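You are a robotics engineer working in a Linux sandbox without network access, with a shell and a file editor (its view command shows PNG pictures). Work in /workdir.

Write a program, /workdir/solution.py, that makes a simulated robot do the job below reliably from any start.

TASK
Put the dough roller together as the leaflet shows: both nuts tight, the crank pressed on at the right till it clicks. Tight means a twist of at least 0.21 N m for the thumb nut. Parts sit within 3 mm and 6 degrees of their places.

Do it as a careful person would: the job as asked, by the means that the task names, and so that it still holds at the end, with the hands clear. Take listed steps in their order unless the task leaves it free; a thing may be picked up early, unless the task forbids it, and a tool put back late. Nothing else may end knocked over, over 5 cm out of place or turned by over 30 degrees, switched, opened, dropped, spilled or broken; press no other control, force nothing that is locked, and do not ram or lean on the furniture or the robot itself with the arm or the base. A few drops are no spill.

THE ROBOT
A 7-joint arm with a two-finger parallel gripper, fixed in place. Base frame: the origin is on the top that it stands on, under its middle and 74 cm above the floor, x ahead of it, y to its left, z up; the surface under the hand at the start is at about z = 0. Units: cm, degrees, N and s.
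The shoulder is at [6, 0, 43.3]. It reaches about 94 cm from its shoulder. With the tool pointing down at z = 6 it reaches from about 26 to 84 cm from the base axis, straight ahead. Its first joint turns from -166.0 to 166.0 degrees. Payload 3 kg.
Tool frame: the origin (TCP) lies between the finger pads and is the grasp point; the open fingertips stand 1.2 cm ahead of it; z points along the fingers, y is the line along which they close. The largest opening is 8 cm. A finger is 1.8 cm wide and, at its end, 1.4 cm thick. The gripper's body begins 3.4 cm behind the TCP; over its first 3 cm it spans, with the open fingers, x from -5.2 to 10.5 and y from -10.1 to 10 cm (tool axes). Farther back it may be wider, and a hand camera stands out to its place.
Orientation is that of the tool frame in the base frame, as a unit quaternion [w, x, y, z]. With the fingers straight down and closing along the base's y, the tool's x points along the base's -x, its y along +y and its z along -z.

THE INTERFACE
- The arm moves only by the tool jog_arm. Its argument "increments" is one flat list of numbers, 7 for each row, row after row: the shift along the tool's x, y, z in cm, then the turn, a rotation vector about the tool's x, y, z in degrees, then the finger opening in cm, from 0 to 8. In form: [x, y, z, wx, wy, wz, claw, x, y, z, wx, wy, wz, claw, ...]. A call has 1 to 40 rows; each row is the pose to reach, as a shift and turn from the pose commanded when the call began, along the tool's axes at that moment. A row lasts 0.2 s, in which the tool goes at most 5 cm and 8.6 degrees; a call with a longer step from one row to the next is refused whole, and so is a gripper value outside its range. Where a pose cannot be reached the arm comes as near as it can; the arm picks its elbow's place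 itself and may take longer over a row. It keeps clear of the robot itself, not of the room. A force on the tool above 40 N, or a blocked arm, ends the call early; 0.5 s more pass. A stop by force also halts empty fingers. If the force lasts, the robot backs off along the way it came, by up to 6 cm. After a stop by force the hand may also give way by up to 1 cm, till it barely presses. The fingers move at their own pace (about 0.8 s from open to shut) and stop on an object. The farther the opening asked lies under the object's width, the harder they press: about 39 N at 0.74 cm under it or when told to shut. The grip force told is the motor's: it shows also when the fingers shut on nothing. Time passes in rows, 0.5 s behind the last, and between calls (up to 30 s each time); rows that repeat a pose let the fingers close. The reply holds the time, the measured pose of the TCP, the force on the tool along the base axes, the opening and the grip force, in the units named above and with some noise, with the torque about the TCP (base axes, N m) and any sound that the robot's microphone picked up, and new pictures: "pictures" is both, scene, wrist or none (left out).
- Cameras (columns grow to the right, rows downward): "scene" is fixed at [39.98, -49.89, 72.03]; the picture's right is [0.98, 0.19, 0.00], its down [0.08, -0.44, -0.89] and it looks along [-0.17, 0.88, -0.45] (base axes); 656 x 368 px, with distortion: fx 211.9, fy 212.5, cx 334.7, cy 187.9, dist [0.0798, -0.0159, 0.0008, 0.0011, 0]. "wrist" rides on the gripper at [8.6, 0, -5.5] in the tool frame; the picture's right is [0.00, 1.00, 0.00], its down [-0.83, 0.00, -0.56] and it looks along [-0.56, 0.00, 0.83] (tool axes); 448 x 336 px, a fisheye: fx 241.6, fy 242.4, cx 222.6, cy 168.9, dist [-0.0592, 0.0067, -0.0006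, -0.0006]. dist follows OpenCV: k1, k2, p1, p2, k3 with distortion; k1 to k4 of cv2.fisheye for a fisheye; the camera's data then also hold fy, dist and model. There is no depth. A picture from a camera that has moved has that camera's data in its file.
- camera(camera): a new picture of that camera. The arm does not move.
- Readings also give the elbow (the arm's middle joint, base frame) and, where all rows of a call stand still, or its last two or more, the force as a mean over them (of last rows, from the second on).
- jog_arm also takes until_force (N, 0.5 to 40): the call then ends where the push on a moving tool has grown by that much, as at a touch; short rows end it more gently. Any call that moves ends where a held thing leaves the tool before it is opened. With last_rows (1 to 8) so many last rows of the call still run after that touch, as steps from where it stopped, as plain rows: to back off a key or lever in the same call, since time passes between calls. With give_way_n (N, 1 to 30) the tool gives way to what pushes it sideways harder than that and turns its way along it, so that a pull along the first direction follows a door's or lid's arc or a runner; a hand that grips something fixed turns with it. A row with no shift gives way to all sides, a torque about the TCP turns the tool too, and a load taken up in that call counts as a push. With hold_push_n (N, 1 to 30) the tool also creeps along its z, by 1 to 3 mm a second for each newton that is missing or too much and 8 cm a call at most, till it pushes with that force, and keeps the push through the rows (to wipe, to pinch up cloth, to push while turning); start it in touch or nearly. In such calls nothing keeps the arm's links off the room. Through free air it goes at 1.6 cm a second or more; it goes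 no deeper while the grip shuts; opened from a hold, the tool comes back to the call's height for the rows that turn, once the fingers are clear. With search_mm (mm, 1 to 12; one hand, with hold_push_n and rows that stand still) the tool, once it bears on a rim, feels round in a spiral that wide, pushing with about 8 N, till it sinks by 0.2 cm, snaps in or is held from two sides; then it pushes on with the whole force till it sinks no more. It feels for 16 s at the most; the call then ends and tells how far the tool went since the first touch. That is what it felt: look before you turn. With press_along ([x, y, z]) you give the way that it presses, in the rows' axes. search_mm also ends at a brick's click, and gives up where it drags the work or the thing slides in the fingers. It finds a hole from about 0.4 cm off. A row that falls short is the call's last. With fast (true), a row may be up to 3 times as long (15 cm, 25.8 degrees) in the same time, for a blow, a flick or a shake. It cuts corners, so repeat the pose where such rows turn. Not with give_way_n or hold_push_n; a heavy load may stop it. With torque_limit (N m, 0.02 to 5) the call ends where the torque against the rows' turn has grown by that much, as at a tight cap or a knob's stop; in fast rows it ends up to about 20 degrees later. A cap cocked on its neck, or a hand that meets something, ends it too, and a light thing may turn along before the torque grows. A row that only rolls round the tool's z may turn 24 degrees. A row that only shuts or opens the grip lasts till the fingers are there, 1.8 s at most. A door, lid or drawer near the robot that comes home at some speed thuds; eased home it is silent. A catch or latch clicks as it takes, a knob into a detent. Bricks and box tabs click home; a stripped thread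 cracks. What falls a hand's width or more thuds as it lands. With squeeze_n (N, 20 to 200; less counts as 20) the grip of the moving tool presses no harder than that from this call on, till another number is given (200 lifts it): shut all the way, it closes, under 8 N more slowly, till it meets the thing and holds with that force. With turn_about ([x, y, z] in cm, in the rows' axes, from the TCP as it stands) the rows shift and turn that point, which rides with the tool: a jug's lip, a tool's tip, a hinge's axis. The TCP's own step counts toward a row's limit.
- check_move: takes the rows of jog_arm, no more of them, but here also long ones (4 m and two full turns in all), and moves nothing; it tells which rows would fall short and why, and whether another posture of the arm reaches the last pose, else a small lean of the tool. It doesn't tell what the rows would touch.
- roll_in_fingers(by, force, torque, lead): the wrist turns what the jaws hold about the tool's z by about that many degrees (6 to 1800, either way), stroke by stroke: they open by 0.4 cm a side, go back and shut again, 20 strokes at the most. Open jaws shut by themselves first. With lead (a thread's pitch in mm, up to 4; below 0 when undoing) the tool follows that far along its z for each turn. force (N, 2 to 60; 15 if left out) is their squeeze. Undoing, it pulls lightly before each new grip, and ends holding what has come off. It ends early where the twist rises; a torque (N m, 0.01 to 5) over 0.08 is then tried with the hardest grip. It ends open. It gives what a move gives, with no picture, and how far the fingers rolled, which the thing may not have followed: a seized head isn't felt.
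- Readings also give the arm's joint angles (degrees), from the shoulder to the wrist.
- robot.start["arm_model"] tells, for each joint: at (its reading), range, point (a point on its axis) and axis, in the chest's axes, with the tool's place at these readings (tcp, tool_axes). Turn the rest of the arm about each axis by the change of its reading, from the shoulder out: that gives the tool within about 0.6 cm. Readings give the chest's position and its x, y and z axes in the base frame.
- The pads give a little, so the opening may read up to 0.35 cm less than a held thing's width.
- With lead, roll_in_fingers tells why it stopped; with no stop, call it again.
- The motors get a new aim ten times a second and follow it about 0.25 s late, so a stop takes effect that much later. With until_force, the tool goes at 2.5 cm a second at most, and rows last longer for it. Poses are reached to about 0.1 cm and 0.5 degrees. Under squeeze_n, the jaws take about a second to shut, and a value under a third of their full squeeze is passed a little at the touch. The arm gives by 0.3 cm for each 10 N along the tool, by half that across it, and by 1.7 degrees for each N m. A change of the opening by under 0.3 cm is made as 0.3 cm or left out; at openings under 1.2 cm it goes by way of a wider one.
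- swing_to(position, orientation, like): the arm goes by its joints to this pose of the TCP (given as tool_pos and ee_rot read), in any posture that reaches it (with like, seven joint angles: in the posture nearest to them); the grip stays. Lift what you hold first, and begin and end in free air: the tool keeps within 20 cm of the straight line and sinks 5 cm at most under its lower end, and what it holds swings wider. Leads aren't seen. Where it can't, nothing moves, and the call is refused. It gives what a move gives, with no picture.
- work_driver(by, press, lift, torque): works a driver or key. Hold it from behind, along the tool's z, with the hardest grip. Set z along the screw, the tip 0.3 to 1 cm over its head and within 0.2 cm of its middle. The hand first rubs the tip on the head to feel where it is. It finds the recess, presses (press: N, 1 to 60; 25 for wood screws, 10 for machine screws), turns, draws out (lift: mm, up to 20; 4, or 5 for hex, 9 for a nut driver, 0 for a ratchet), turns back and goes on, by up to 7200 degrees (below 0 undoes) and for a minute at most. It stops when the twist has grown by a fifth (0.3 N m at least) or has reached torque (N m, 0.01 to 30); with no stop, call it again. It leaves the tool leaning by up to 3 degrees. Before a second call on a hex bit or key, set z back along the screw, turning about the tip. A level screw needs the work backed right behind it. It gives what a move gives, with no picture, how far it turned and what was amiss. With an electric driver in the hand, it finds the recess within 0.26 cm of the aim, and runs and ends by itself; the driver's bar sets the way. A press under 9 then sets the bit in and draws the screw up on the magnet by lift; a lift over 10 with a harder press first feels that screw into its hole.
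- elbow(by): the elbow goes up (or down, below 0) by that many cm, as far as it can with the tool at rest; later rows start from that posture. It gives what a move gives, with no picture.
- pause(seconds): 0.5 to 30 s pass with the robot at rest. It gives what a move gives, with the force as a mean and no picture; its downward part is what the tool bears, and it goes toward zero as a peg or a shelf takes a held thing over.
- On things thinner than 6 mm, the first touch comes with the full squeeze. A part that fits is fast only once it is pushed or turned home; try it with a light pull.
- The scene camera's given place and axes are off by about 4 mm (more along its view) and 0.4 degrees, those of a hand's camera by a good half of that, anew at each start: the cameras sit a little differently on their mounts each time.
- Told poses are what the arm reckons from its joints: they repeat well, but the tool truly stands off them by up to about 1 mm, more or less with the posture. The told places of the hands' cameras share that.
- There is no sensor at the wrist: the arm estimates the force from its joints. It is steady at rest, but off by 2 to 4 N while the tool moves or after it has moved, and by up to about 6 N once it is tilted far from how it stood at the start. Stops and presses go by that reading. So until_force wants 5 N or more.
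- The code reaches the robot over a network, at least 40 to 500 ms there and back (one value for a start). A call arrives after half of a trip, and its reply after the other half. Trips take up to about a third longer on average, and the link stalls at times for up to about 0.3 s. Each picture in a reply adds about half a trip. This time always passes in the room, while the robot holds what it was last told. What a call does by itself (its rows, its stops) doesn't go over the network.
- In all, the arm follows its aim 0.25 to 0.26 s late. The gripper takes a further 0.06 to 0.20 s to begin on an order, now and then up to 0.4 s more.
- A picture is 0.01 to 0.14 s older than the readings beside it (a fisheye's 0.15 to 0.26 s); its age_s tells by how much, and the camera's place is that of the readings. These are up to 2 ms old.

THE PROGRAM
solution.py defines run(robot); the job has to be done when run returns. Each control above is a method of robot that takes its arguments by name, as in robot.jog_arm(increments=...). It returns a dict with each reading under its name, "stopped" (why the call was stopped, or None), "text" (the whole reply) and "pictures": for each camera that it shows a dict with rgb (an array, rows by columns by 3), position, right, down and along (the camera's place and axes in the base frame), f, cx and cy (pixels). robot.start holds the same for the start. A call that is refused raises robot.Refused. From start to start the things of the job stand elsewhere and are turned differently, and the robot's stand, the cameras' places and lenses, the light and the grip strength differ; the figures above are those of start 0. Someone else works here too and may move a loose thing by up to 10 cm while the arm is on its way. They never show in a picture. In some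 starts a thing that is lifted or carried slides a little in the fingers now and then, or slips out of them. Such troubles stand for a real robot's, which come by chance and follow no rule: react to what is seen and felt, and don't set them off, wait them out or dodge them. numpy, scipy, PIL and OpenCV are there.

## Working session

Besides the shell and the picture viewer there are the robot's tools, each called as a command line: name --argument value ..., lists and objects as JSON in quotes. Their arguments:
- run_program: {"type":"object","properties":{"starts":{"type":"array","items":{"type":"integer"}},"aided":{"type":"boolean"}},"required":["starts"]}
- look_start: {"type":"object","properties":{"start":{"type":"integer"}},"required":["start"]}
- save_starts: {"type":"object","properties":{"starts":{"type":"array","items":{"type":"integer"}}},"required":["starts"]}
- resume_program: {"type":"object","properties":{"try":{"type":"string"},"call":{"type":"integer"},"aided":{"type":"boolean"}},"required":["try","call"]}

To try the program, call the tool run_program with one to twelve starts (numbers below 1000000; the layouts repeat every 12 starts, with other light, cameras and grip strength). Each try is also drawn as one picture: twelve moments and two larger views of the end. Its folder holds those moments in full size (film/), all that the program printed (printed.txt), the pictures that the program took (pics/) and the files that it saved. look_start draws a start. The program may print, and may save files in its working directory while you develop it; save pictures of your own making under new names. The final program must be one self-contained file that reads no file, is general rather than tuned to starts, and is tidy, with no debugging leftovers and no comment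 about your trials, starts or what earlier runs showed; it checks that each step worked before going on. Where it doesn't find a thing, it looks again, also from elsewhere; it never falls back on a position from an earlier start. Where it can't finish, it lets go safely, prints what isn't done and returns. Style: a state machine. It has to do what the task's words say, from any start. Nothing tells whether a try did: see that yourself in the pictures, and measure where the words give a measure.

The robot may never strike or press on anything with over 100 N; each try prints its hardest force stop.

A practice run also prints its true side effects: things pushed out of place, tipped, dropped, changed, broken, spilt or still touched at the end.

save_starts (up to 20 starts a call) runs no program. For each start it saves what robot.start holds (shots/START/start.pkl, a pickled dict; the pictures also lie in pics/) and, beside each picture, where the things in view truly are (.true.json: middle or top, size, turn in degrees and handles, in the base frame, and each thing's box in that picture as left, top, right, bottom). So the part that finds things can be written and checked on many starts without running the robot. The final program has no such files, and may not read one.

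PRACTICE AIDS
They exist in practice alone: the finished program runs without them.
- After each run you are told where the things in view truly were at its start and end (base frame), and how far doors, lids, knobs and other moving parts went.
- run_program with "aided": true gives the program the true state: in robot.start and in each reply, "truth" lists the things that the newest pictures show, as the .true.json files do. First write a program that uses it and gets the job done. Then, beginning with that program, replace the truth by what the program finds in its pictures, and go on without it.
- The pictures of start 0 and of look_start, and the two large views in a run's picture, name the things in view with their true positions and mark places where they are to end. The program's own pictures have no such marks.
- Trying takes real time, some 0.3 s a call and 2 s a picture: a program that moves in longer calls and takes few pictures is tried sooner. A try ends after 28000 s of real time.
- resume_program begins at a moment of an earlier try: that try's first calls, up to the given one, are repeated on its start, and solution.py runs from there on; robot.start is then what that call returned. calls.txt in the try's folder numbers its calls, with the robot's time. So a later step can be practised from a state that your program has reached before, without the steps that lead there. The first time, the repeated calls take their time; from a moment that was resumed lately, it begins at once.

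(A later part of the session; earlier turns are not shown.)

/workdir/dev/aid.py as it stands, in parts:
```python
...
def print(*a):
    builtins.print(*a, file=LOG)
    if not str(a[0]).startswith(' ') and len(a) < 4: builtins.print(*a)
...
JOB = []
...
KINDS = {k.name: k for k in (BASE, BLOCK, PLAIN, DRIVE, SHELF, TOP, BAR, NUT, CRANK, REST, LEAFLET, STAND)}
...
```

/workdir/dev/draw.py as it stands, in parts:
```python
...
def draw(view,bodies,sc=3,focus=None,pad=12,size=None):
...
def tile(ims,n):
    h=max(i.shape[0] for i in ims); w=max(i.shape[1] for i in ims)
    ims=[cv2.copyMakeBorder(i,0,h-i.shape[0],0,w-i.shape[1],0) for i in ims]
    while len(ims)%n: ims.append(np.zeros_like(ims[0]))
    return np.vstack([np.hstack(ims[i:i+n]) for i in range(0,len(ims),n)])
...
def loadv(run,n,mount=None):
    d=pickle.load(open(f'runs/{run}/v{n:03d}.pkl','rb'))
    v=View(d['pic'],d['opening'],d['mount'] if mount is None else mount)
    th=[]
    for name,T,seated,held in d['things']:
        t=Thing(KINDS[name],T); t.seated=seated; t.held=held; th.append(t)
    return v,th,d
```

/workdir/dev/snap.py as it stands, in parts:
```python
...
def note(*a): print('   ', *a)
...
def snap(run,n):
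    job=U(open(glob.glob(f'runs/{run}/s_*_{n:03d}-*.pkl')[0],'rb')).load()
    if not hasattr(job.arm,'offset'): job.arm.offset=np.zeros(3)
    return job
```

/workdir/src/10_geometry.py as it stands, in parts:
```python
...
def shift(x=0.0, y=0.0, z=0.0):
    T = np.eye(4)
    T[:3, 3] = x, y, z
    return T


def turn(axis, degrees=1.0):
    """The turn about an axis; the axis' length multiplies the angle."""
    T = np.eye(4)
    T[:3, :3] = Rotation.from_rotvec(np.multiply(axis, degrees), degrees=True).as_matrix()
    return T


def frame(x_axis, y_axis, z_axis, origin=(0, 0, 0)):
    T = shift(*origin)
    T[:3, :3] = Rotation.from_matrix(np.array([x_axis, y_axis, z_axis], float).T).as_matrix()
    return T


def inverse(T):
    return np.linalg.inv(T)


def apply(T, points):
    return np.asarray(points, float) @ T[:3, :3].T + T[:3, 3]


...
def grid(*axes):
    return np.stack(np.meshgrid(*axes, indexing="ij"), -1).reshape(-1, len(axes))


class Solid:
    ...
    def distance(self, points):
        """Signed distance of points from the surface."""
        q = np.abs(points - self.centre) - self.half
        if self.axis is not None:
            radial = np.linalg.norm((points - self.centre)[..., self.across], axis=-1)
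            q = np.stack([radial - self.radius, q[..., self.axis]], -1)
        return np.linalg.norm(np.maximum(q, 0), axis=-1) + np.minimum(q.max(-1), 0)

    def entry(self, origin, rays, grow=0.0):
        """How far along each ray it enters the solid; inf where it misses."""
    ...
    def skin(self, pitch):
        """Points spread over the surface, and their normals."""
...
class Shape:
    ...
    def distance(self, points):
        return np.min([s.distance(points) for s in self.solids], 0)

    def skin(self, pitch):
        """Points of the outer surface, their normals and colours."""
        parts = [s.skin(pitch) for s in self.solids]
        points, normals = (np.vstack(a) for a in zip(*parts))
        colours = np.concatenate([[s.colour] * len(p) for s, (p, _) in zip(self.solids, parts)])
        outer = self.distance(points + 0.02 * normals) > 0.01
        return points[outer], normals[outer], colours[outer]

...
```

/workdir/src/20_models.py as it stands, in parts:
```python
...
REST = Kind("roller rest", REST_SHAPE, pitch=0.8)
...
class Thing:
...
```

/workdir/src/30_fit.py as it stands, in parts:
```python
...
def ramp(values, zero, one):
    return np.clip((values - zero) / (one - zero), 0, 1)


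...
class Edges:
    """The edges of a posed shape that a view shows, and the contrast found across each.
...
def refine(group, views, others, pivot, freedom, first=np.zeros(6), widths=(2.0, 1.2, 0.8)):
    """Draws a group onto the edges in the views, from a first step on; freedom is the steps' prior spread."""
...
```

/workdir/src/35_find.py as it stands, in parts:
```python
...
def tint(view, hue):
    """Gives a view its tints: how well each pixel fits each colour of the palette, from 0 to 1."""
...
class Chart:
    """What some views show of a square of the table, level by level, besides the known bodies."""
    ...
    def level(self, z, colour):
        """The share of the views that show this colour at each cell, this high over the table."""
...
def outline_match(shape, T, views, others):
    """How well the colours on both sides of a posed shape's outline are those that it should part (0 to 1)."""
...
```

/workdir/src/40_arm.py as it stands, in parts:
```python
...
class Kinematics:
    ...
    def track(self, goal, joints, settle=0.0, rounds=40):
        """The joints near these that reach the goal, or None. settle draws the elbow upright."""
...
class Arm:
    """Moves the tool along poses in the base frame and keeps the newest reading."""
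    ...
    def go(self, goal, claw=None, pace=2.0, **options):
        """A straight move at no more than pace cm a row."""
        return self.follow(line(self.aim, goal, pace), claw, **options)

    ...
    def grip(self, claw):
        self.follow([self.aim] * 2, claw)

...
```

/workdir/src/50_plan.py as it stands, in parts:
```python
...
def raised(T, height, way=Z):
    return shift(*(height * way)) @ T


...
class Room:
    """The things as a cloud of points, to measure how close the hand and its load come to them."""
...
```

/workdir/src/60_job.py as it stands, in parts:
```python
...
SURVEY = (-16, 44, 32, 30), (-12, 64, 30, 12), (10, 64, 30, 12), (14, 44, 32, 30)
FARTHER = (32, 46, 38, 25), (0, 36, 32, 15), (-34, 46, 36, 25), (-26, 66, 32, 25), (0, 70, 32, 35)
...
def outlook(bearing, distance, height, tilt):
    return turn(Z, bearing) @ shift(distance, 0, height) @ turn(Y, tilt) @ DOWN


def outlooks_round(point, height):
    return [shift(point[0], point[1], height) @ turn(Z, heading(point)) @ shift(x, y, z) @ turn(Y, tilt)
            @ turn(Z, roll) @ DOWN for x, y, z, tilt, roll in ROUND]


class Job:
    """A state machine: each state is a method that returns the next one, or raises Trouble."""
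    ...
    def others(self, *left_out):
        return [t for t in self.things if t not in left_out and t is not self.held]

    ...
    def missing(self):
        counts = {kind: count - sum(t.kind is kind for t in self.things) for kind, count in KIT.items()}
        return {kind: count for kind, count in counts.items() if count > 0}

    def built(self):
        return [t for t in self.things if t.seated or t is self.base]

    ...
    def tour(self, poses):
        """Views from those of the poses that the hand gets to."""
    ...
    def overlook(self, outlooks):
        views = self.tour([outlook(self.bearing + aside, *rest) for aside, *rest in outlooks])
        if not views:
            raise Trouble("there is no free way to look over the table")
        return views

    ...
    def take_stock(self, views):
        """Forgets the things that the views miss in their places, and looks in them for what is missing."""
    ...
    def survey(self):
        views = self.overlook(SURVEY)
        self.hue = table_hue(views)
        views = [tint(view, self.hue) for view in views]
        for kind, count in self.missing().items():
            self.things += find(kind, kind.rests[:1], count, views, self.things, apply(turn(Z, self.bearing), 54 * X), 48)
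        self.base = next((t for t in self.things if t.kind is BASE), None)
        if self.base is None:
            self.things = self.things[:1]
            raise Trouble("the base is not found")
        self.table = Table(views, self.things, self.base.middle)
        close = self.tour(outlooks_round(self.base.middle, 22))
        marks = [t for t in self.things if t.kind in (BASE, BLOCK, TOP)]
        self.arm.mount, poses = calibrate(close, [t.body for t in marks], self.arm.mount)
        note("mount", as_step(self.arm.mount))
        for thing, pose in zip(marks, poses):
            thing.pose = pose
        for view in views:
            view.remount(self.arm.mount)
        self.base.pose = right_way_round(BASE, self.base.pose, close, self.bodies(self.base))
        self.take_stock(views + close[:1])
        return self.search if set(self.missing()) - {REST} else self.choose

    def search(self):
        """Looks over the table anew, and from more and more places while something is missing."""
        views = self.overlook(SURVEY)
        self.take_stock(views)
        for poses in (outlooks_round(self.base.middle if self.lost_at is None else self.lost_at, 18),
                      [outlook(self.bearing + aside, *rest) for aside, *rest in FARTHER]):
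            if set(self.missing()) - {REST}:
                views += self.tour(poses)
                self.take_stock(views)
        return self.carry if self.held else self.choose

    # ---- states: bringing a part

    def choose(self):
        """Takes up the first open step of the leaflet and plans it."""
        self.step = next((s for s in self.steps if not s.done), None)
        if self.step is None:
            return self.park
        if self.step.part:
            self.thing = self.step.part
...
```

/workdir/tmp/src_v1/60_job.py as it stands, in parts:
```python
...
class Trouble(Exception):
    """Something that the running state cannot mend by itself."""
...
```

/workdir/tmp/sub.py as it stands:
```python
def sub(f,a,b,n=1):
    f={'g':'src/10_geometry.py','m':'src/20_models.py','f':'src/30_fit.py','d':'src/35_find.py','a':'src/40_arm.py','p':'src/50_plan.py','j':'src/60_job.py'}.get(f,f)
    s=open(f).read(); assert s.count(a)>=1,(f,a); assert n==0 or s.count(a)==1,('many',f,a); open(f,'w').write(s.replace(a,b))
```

```bash
cd /workdir && python - <<'E'
exec(open('tmp/sub.py').read())
s=open('src/35_find.py').read()
s+='''

def tumbles(shape, chart, count):
    """The poses, turned in any way, in which a shape best fills what the chart shows of its colours."""
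    points, normals, colours = shape.skin(0.17 * shape.radius ** 0.8)
    shown, index = np.unique(colours, return_inverse=True)
    volume = np.stack([np.dstack([chart.level(z, colour) for z in np.arange(0, 15, chart.pitch)]) for colour in shown])
    volume, origin = volume ** 2, np.r_[chart.cells[0, 0], 0]
    probes = np.float32(np.vstack([points - 0.15 * normals, points + 0.7 * normals]) - shape.centre)

    def score(turns, middles):
        cells = (np.float32(turns.as_matrix() / chart.pitch) @ probes.T
                 + np.float32((middles - origin) / chart.pitch + 0.5)[..., None]).astype(np.int32)
        values = volume[(np.tile(index, 2), *(np.clip(cells[:, i], 0, volume.shape[i + 1] - 1) for i in range(3)))]
        inside, round_it = np.split(values, 2, axis=1)
        return (inside - 0.7 * round_it).mean(1) - np.maximum(-cells[:, 2].min(1), 0) * 0.1

    rng = np.random.default_rng(0)
    likely = ndimage.gaussian_filter(volume.max(0), 1.5).astype(float).ravel() ** 4
    cells = np.unravel_index(rng.choice(len(likely), 6000, p=likely / likely.sum()), volume.shape[1:])
    turns, middles = Rotation.random(6000, rng), origin + chart.pitch * np.transpose(cells)
    scores = score(turns, middles)
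    for spread in np.geomspace(1.0, 0.08, 45):
        keep = np.argsort(-scores)[:int(150 + 900 * spread)]
        turns, middles, scores = turns[keep], middles[keep], scores[keep]
        for _ in range(2):
            trial = (Rotation.from_rotvec(rng.normal(0, spread / shape.radius, middles.shape)) * turns,
                     middles + rng.normal(0, 0.6 * spread, middles.shape))
            new = score(*trial)
            better = new > scores
            if better.any():
                turns[better], middles[better], scores[better] = trial[0][better], trial[1][better], new[better]
    poses = []
    for k in np.argsort(-scores):
        T = frame(*turns[k].as_matrix().T, middles[k]) @ shift(*-shape.centre)
        if len(poses) < count and all(shape.distance(apply(inverse(P) @ T, points)).max() > 0.5 for _, P in poses):
            poses.append((scores[k], T))
    return poses


def find_tumbled(kind, views, known, centre):
    """The rank and pose of a part near a centre that lies on or against something, in no usual way."""
    shape, bodies, room, ranked = kind.shape, [t.body for t in known], Room(known), []
    for score, T in tumbles(shape, Chart(views, bodies, centre, 18, 0.4), 8):
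        fit = refine([(shape, T)], views, bodies, shift(*apply(T, shape.centre)), [0.4] * 3 + [8.0] * 3,
                     widths=(3.0, 2.0, 1.2, 0.8))
        T = fit.move @ T
        match, gap = outline_match(shape, T, views, bodies), min(room.gap(shape, [T], 1), apply(T, kind.skin)[:, 2].min())
        note("tumbled", "%.2f match %.2f sup %.2f merit %.2f gap %.2f" % (score, match, fit.support, fit.merit, gap), apply(T, shape.centre), T[2, :3])
        if abs(gap) < 0.4:
            ranked.append((match + fit.support + fit.merit, T))
    return max(ranked, key=lambda entry: entry[0], default=(0, None))
'''
open('src/35_find.py','w').write(s)
E
cat > tmp/tb.py <<'E'
exec(open('dev/snap.py').read())
# tb.py run kind x y looks...
run,kind=sys.argv[1],KINDS[sys.argv[2]]; c=np.array([float(sys.argv[3]),float(sys.argv[4]),0]); ks=list(range(int(sys.argv[5]),int(sys.argv[6])+1))
L=[loadv(run,k) for k in ks]; vs=[tint(v,d['hue']) for v,_,d in L]; th=L[-1][1]
th=[t for t in th if not (t.kind is kind and np.linalg.norm((t.middle-c)[:2])<float(sys.argv[7]))]
t0=time.time(); r,T=find_tumbled(kind,vs,th,c); print(r,time.time()-t0)
if T is not None:
    b=[(kind.shape,T)]+[t.body for t in th]
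    cv2.imwrite('tmp/a.png',tile([draw(v,b,focus=0,pad=25,size=(330,300)) for v in vs if len(Edges(v,kind.shape,T,b[1:],2).pixels)][-8:],4))
E
python tmp/tb.py 037_start25 "bearing block" 37.4 -37.7 30 38 0; grep -n "look\|DROP\|found\|Trouble" runs/037_start24/log.txt | sed -n 28,75p | cut -c1-90 | tr '\n' ';'
```

```text
    tumbled 0.68 match 0.82 sup 0.85 merit 0.81 gap -0.00 [ 37.07 -40.33   4.21] [-0.08 -0.32  0.95]
    tumbled 0.68 match 0.79 sup 0.82 merit 0.78 gap 0.05 [ 37.07 -40.33   4.2 ] [-0.08  0.32 -0.95]
    tumbled 0.68 match 0.79 sup 0.82 merit 0.78 gap 0.05 [ 37.07 -40.32   4.2 ] [-0.08  0.32 -0.94]
    tumbled 0.67 match 0.82 sup 0.84 merit 0.81 gap -0.00 [ 37.07 -40.33   4.21] [-0.08 -0.31  0.95]
    tumbled 0.67 match 0.82 sup 0.85 merit 0.81 gap -0.00 [ 37.07 -40.33   4.21] [0.08 0.31 0.95]
    tumbled 0.67 match 0.79 sup 0.82 merit 0.78 gap 0.05 [ 37.07 -40.33   4.2 ] [-0.08  0.32 -0.95]
    tumbled 0.67 match 0.79 sup 0.82 merit 0.78 gap 0.05 [ 37.07 -40.33   4.2 ] [ 0.08 -0.32 -0.95]
    tumbled 0.67 match 0.79 sup 0.82 merit 0.78 gap 0.06 [ 37.08 -40.32   4.2 ] [-0.08  0.32 -0.94]
2.4820294349253413 4.5772600173950195
31:    look 10 t=72;52:    look 11 t=89;55:    look 12 t=100;58:DROPPED bearing block [68.49 11.72 13.54] x x;59:Trouble in 'carry': test drop;60:    look 13 t=116;61:    look 14 t=119;62:    look 15 t=123;63:    look 16 t=126;80:    found bearing block 2.53 [68.24  8.69  1.85] yaw 0 [ 0. -0.  1.];82:    look 17 t=145;85:    look 18 t=156;89:DROPPED bearing block [68.15  6.78 13.84] x x;90:Trouble in 'carry': test drop;91:    look 19 t=171;92:    look 20 t=175;93:    look 21 t=178;94:    look 22 t=182;111:    found bearing block 2.32 [67.77 12.14  1.85] yaw 163 [-0.  0.  1.];113:    look 23 t=200;116:    look 24 t=210;119:    look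 25 t=222;124:    look 26 t=242;127:    look 27 t=256;130:    look 28 t=267;134:DROPPED bearing block [61.53  8.09 14.82] x x;135:Trouble in 'carry': test drop;136:    look 29 t=283;137:    look 30 t=287;138:    look 31 t=292;139:    look 32 t=295;155:    found bearing block 2.15 [58.29  5.28  0.9 ] yaw 17 [-1. -0. -0.];157:    look 33 t=310;160:    look 34 t=321;163:    look 35 t=327;168:    look 36 t=347;171:    look 37 t=358;174:    look 38 t=368;177:    look 39 t=381;180:    look 40 t=391;183:    look 41 t=394;186:    look 42 t=406;189:    look 43 t=417;194:    look 44 t=426;197:    look 45 t=436;200:    look 46 t=447;203:    look 47 t=458;208:    look 48 t=466;
```

View /workdir/tmp/a.png

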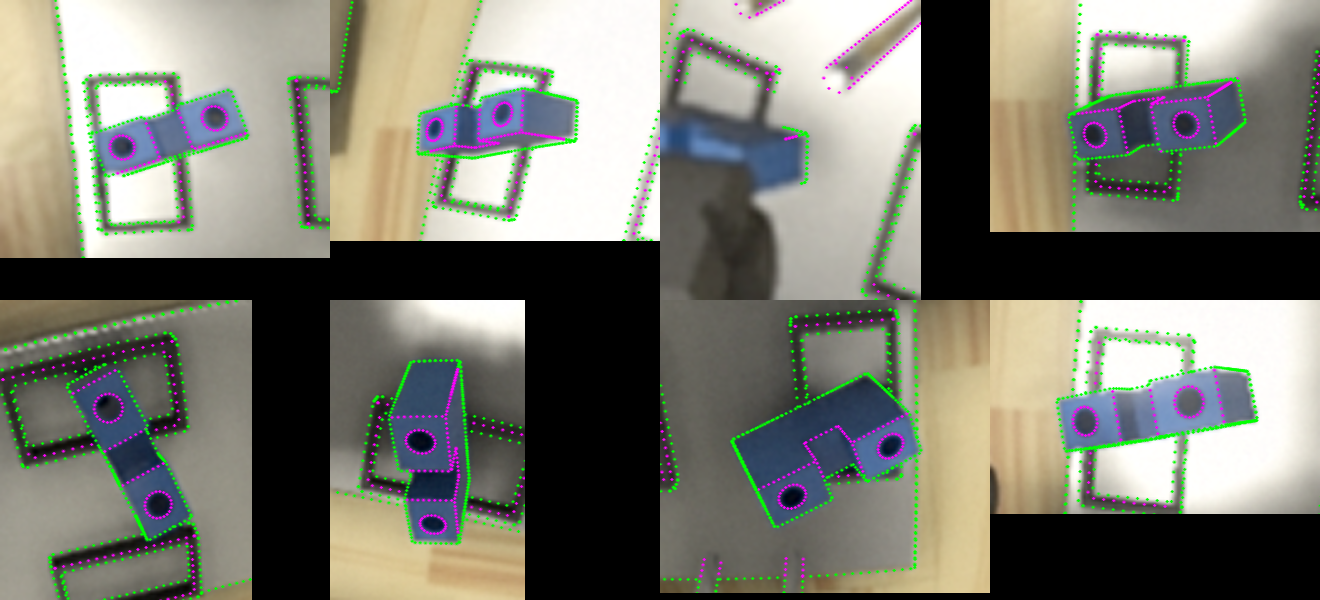

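```bash
cd /workdir && python - <<'E'
exec(open('tmp/sub.py').read())
s=open('src/35_find.py').read()
i=s.index('def find_tumbled')
s=s[:i]+'''def find_tumbled(kind, views, known, centre):
    """The rank and pose of a part near a centre that lies on or against something, in no usual way."""
    shape, bodies, room = kind.shape, [t.body for t in known], Room(known)

    def ranked(T):
        fit = refine([(shape, T)], views, bodies, shift(*apply(T, shape.centre)), [0.4] * 3 + [8.0] * 3,
                     widths=(3.0, 2.0, 1.2, 0.8))
        T = fit.move @ T
        match = outline_match(shape, T, views, bodies)
        gap = min(room.gap(shape, [T], 1), apply(T, kind.skin)[:, 2].min())
        note("tumbled", "match %.2f sup %.2f merit %.2f gap %.2f" % (match, fit.support, fit.merit, gap), apply(T, shape.centre), T[2, :3])
        return (match + fit.support + fit.merit) * (abs(gap) < 0.4 and match > 0.2), T

    poses = tumbles(shape, Chart(views, bodies, centre, 18, 0.4), 6)
    best = max(map(ranked, poses), key=lambda entry: entry[0])
    flips = [best[1] @ shift(*shape.centre) @ turn(axis, 180) @ shift(*-shape.centre) for axis in (X, Y, Z)]
    return max([best, *map(ranked, flips)], key=lambda entry: entry[0])
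'''
s=s.replace('''        if len(poses) < count and all(shape.distance(apply(inverse(P) @ T, points)).max() > 0.5 for _, P in poses):
            poses.append((scores[k], T))
''','''        if len(poses) < count and all(shape.distance(apply(inverse(P) @ T, points)).max() > 0.8 for P in poses):
            poses.append(T)
''')
open('src/35_find.py','w').write(s)
E
python tmp/tb.py 037_start28 "dough shelf" 22.6 -47.9 30 33 3
```

```text
    tumbled match 0.16 sup 0.23 merit 0.21 gap 1.00 [ 19.18 -49.56   7.  ] [-0.11  0.91 -0.4 ]
    tumbled match 0.21 sup 0.31 merit 0.28 gap 1.00 [ 23.06 -45.45   8.14] [ 0.97 -0.25 -0.07]
    tumbled match 0.07 sup 0.14 merit 0.14 gap 1.00 [ 16.63 -47.04  13.25] [-0.35 -0.93  0.11]
    tumbled match -0.00 sup 0.12 merit 0.11 gap 1.00 [ 19.21 -64.09  13.97] [0.01 0.29 0.96]
    tumbled match -0.00 sup 0.13 merit 0.14 gap 1.00 [  6.26 -65.08  12.67] [0.2  0.01 0.98]
    tumbled match 0.01 sup 0.15 merit 0.14 gap 1.00 [ 16.1  -52.    11.46] [-0.12 -0.86  0.5 ]
    tumbled match 0.02 sup 0.16 merit 0.15 gap 1.00 [ 18.55 -49.5    7.47] [-0.13 -0.89  0.43]
    tumbled match 0.02 sup 0.15 merit 0.15 gap 1.00 [ 18.52 -49.55   7.45] [0.09 0.9  0.43]
    tumbled match 0.19 sup 0.25 merit 0.23 gap 1.00 [ 19.01 -49.59   6.76] [ 0.15 -0.91 -0.38]
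0.0 1.8081340789794922
```

View /workdir/tmp/a.png

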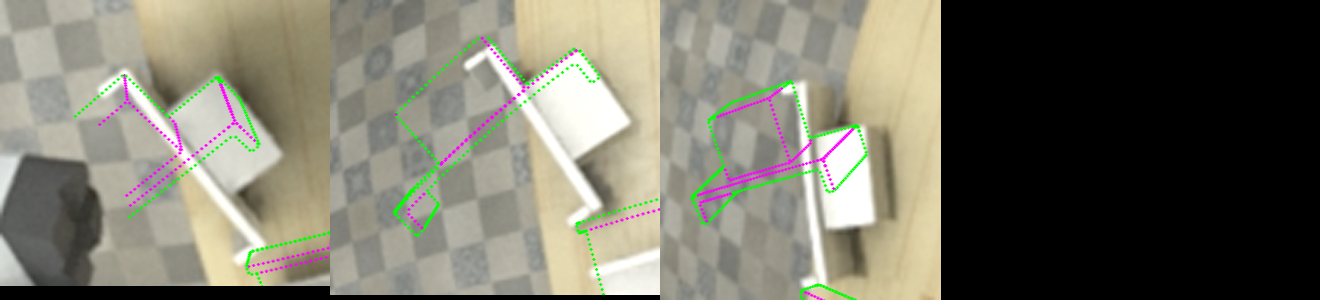

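```bash
cd /workdir && python - <<'E'
exec(open('tmp/sub.py').read())
s=open('src/35_find.py').read()
i=s.index('def tumbles'); j=s.index('    rng = np.random.default_rng(0)')
s=s[:i]+'''def tumbles(shape, chart, bodies, count):
    """The poses, turned in any way, in which a shape best fills what the chart shows and lies on something."""
    points, normals, colours = shape.skin(0.17 * shape.radius ** 0.8)
    shown, index = np.unique(colours, return_inverse=True)
    heights, origin = np.arange(-1.2, 15, chart.pitch), np.r_[chart.cells[0, 0], -1.2]
    volume = np.stack([np.dstack([chart.level(z, colour) for z in heights]) for colour in shown]) ** 2
    voxels = grid(chart.cells[:, 0, 0], chart.cells[0, :, 1], heights)
    room = voxels[:, 2].copy()
    for other, T in bodies:
        near = np.linalg.norm(voxels - apply(T, other.centre), axis=1) < other.radius + 3
        room[near] = np.minimum(room[near], other.distance(apply(inverse(T), voxels[near])))
    room = room.reshape(volume.shape[1:])
    probes = np.float32(np.vstack([points - 0.15 * normals, points + 0.7 * normals]) - shape.centre)

    def score(turns, middles):
        cells = (np.float32(turns.as_matrix() / chart.pitch) @ probes.T
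                 + np.float32((middles - origin) / chart.pitch + 0.5)[..., None]).astype(np.int32)
        inner, outer = (tuple(np.clip(half[:, i], 0, room.shape[i] - 1) for i in range(3))
                        for half in np.split(cells, 2, axis=2))
        filled = np.where(room[outer] > 0.2, volume[(index, *outer)], 0.2)
        return ((volume[(index, *inner)] - 0.7 * filled).mean(1)
                - 0.15 * np.maximum(np.abs(room[inner].min(1) - 0.1) - 0.2, 0) - 0.015 * middles[:, 2])

'''+s[j:]
s=s.replace("likely = ndimage.gaussian_filter(volume.max(0), 1.5).astype(float).ravel() ** 4",
"likely = (ndimage.gaussian_filter(volume.max(0), 1.5) ** 3.0 * (room > 0) * (room < 0.7 * shape.radius)).ravel()\n    likely = likely.astype(float) + 1e-9")
s=s.replace("18, 0.4), 6)","18, 0.4), bodies, 6)")
open('src/35_find.py','w').write(s)
E
python tmp/tb.py 037_start25 "bearing block" 37.4 -37.7 30 38 0; python tmp/tb.py 037_start28 "dough shelf" 22.6 -47.9 30 33 3
```

```text
    tumbled match 0.79 sup 0.82 merit 0.78 gap 0.05 [ 37.07 -40.32   4.2 ] [ 0.08 -0.32 -0.94]
    tumbled match 0.82 sup 0.84 merit 0.81 gap -0.00 [ 37.07 -40.33   4.21] [0.08 0.31 0.95]
    tumbled match 0.82 sup 0.85 merit 0.81 gap -0.00 [ 37.07 -40.33   4.21] [0.08 0.32 0.95]
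    tumbled match 0.79 sup 0.81 merit 0.78 gap 0.06 [ 37.08 -40.32   4.2 ] [ 0.08 -0.32 -0.95]
    tumbled match 0.79 sup 0.82 merit 0.78 gap 0.06 [ 37.08 -40.32   4.2 ] [-0.08  0.32 -0.94]
    tumbled match 0.77 sup 0.79 merit 0.75 gap 0.07 [ 37.13 -40.28   4.18] [-0.08  0.31 -0.95]
    tumbled match 0.79 sup 0.81 merit 0.78 gap 0.05 [ 37.08 -40.32   4.2 ] [ 0.08 -0.32 -0.94]
    tumbled match 0.79 sup 0.82 merit 0.78 gap 0.05 [ 37.08 -40.32   4.2 ] [-0.08  0.32 -0.94]
    tumbled match 0.82 sup 0.84 merit 0.81 gap -0.00 [ 37.07 -40.33   4.21] [-0.08 -0.32  0.95]
2.4852133126949765 5.271777629852295
    tumbled match -0.02 sup 0.14 merit 0.13 gap -14.08 [ 13.33 -66.07 -10.5 ] [-0.15 -0.7   0.69]
    tumbled match -0.02 sup 0.13 merit 0.13 gap -16.34 [ 14.77 -64.35 -10.01] [ 0.98 -0.1   0.17]
    tumbled match 0.04 sup 0.08 merit 0.09 gap -15.80 [  2.19 -60.46 -10.01] [ 0.8  -0.45  0.4 ]
    tumbled match -0.02 sup 0.14 merit 0.13 gap -15.77 [ 15.28 -67.27  -9.84] [0.68 0.71 0.17]
    tumbled match -0.00 sup 0.10 merit 0.10 gap -18.11 [  6.33 -60.85 -10.8 ] [ 0.82 -0.5  -0.27]
    tumbled match 0.03 sup 0.09 merit 0.09 gap -15.24 [  9.16 -64.36 -10.78] [ 0.48 -0.75  0.45]
    tumbled match 0.04 sup 0.11 merit 0.11 gap -15.58 [ 13.28 -66.12 -10.42] [-0.21  0.69 -0.69]
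    tumbled match 0.04 sup 0.11 merit 0.12 gap -15.58 [ 13.27 -66.13 -10.42] [ 0.21 -0.69 -0.69]
    tumbled match 0.02 sup 0.18 merit 0.16 gap -14.04 [ 13.25 -65.85 -10.61] [0.09 0.71 0.7 ]
0.0 2.858501434326172
```

View /workdir/tmp/a.png

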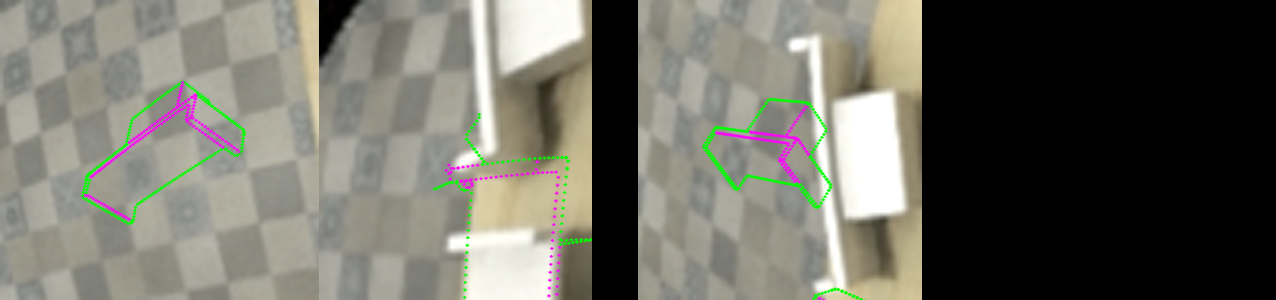

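```bash
cd /workdir && python - <<'E'
exec(open('tmp/sub.py').read())
sub('d',"def tumbles(shape, chart, bodies, count):","def tumbles(shape, chart, bodies, table, count):")
sub('d',"- 0.015 * middles[:, 2])","- 0.015 * np.abs(middles[:, 2]))")
sub('d',"""    voxels = grid(chart.cells[:, 0, 0], chart.cells[0, :, 1], heights)
    room = voxels[:, 2].copy()
""","""    volume *= ramp(np.apply_along_axis(table.depth, 2, chart.cells), -5, -1)[..., None] * (heights > -0.3)
    voxels = grid(chart.cells[:, 0, 0], chart.cells[0, :, 1], heights)
    room = voxels[:, 2].copy()
""")
sub('d',"def find_tumbled(kind, views, known, centre):","def find_tumbled(kind, views, known, table, centre):")
sub('d',"bodies, 6)","bodies, table, 6)")
sub('tmp/tb.py',"find_tumbled(kind,vs,th,c)","find_tumbled(kind,vs,th,snap(run,4).table,c)")
E
python tmp/tb.py 037_start28 "dough shelf" 22.6 -47.9 30 33 3
```

```text
    tumbled match 0.27 sup 0.64 merit 0.67 gap -0.16 [ 22.6  -48.03   2.15] [0.01 0.96 0.29]
    tumbled match 0.28 sup 0.61 merit 0.65 gap -0.14 [ 22.58 -48.12   2.36] [-0.01 -0.93  0.37]
    tumbled match 0.30 sup 0.69 merit 0.70 gap 0.03 [ 22.62 -47.93   2.23] [ 0.   -0.96  0.26]
    tumbled match 0.29 sup 0.72 merit 0.74 gap -0.01 [ 22.62 -47.91   2.18] [0.01 0.97 0.25]
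    tumbled match 0.27 sup 0.63 merit 0.66 gap -0.21 [ 22.57 -48.07   2.13] [0.01 0.95 0.31]
    tumbled match 0.29 sup 0.72 merit 0.74 gap 0.02 [ 22.63 -47.9    2.22] [0.01 0.97 0.25]
    tumbled match 0.19 sup 0.34 merit 0.31 gap -1.65 [ 23.1  -46.74   1.83] [ 0.05 -0.96 -0.27]
    tumbled match 0.19 sup 0.32 merit 0.30 gap -1.62 [ 23.1  -46.74   1.85] [-0.04  0.96 -0.26]
    tumbled match 0.29 sup 0.73 merit 0.74 gap -0.07 [ 22.62 -47.92   2.13] [-0.01 -0.97  0.25]
1.7562147314447696 3.113513469696045
```

View /workdir/tmp/a.png

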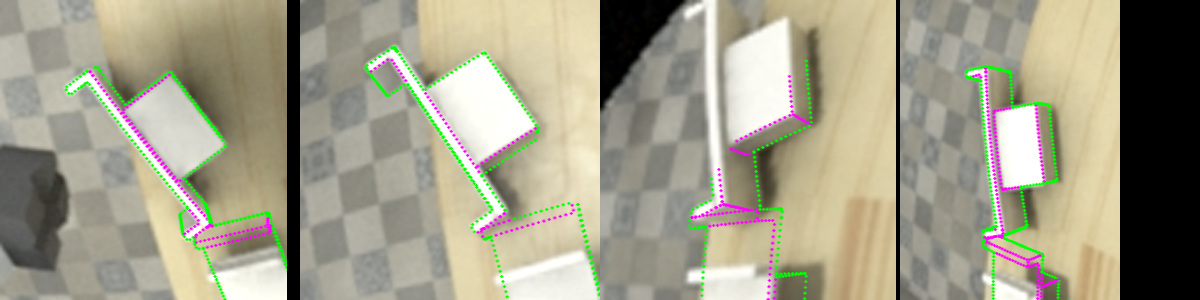

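```bash
cd /workdir && python - <<'E'
exec(open('tmp/sub.py').read())
s=open('src/35_find.py').read()
i=s.index('def find_tumbled')
s=s[:i]+'''def find_tumbled(kind, views, known, table, centre, guess=None):
    """The pose of a part near a centre that may lie on or against something; guess, unless one fits clearly better."""
    shape, bodies, room = kind.shape, [t.body for t in known], Room(known)

    def ranked(T, play=0.4):
        fit = refine([(shape, T)], views, bodies, shift(*apply(T, shape.centre)), [play] * 3 + [20 * play] * 3,
                     widths=(3.0, 2.0, 1.2, 0.8))
        T = fit.move @ T
        match = outline_match(shape, T, views, bodies)
        gap = min(room.gap(shape, [T], 1), apply(T, kind.skin)[:, 2].min())
        note("tumbled", "match %.2f sup %.2f merit %.2f gap %.2f" % (match, fit.support, fit.merit, gap), apply(T, shape.centre), T[2, :3])
        return (match + fit.support + fit.merit) * (abs(gap) < 0.4 and match > 0.2), T

    poses = tumbles(shape, Chart(views, bodies, centre, 18, 0.4), bodies, table, 6)
    best = max(map(ranked, poses), key=lambda entry: entry[0])
    flips = [best[1] @ shift(*shape.centre) @ turn(axis, 180) @ shift(*-shape.centre) for axis in (X, Y, Z)]
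    rank, pose = max([best, *map(ranked, flips)], key=lambda entry: entry[0])
    return pose if rank > (1.25 if guess is None else max(ranked(guess, 0.0)[0] + 0.2, 1.25)) else guess
'''
open('src/35_find.py','w').write(s)
s=open('src/60_job.py').read()
i=s.index('    def search(self):'); j=s.index('    # ---- states: bringing a part')
s=s[:i]+'''    def search(self):
        """Looks over the table anew, then closely at what is new or lost, and farther while something is missing."""
        views, known = self.overlook(SURVEY), list(self.things)
        self.take_stock(views)
        points = [self.base.middle if self.lost_at is None else self.lost_at] if self.lacking() else []
        points += [t.middle for t in self.things if t not in known]
        if points:
            views += self.tour(outlooks_round(points[0], 18))
            self.take_stock(views)
            for thing in [t for t in self.things if t not in known and t.kind.pinches]:
                thing.pose = find_tumbled(thing.kind, views, self.others(thing), self.table, thing.middle, thing.pose)
            for kind in [kind for kind in self.lacking() if kind.pinches]:
                pose = find_tumbled(kind, views, self.others(), self.table, points[0])
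                self.things += [] if pose is None else [Thing(kind, pose)]
        if self.lacking():
            self.take_stock(views + self.tour([outlook(self.bearing + aside, *rest) for aside, *rest in FARTHER]))
        return self.carry if self.held else self.choose

'''+s[j:]
s=s.replace("return self.search if set(self.missing()) - {REST} else self.choose","return self.search if self.lacking() else self.choose")
s=s.replace('''    def built(self):''','''    def lacking(self):
        """The missing kinds that the job cannot do without. The rollers mostly hide their rest."""
        return [kind for kind in self.missing() if kind is not REST]

    def built(self):''')
open('src/60_job.py','w').write(s)
sub('tmp/tb.py',"r,T=find_tumbled","r=0;T=find_tumbled")
E
cat > dev/drop.py <<'E'

# practice only: lets parts fall somewhere along the carry to test the recovery
RNG = []
_swing = Arm.swing
def swing(self, joints, splits=2):
    import os
    job = JOB[0]
    if not RNG: RNG.append(np.random.default_rng(int(os.getcwd().split('start')[-1]) + SEED))
    rng, t = RNG[0], job.held
    if t and not getattr(job.step, 'tested', False):
        job.step.tested = True
        if rng.random() < DROP.get(t.kind.name, PDROP):
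            f = rng.uniform(0, 1) ** 1.3
            if f > 0.05: _swing(self, self.joints + f * (joints - self.joints), splits)
            goal = self.aim @ turn(Y, rng.uniform(-10, 10))
            if self.kinematics.track(goal, self.joints) is not None: self.go(goal)
            self.grip(min(self.width + 1, 8)); self.go(raised(self.aim, 2)); self.grip(0.0)
            print('DROPPED', t.kind.name, 'f %.2f' % f, self.pose[:3, 3], 'x')
            raise Trouble('test drop')
    return _swing(self, joints, splits)
Arm.swing = swing
DROP, PDROP, SEED = {}, 0.35, 0
E
sh build.sh dev/aid.py dev/drop.py
```

```text
(no output)
```

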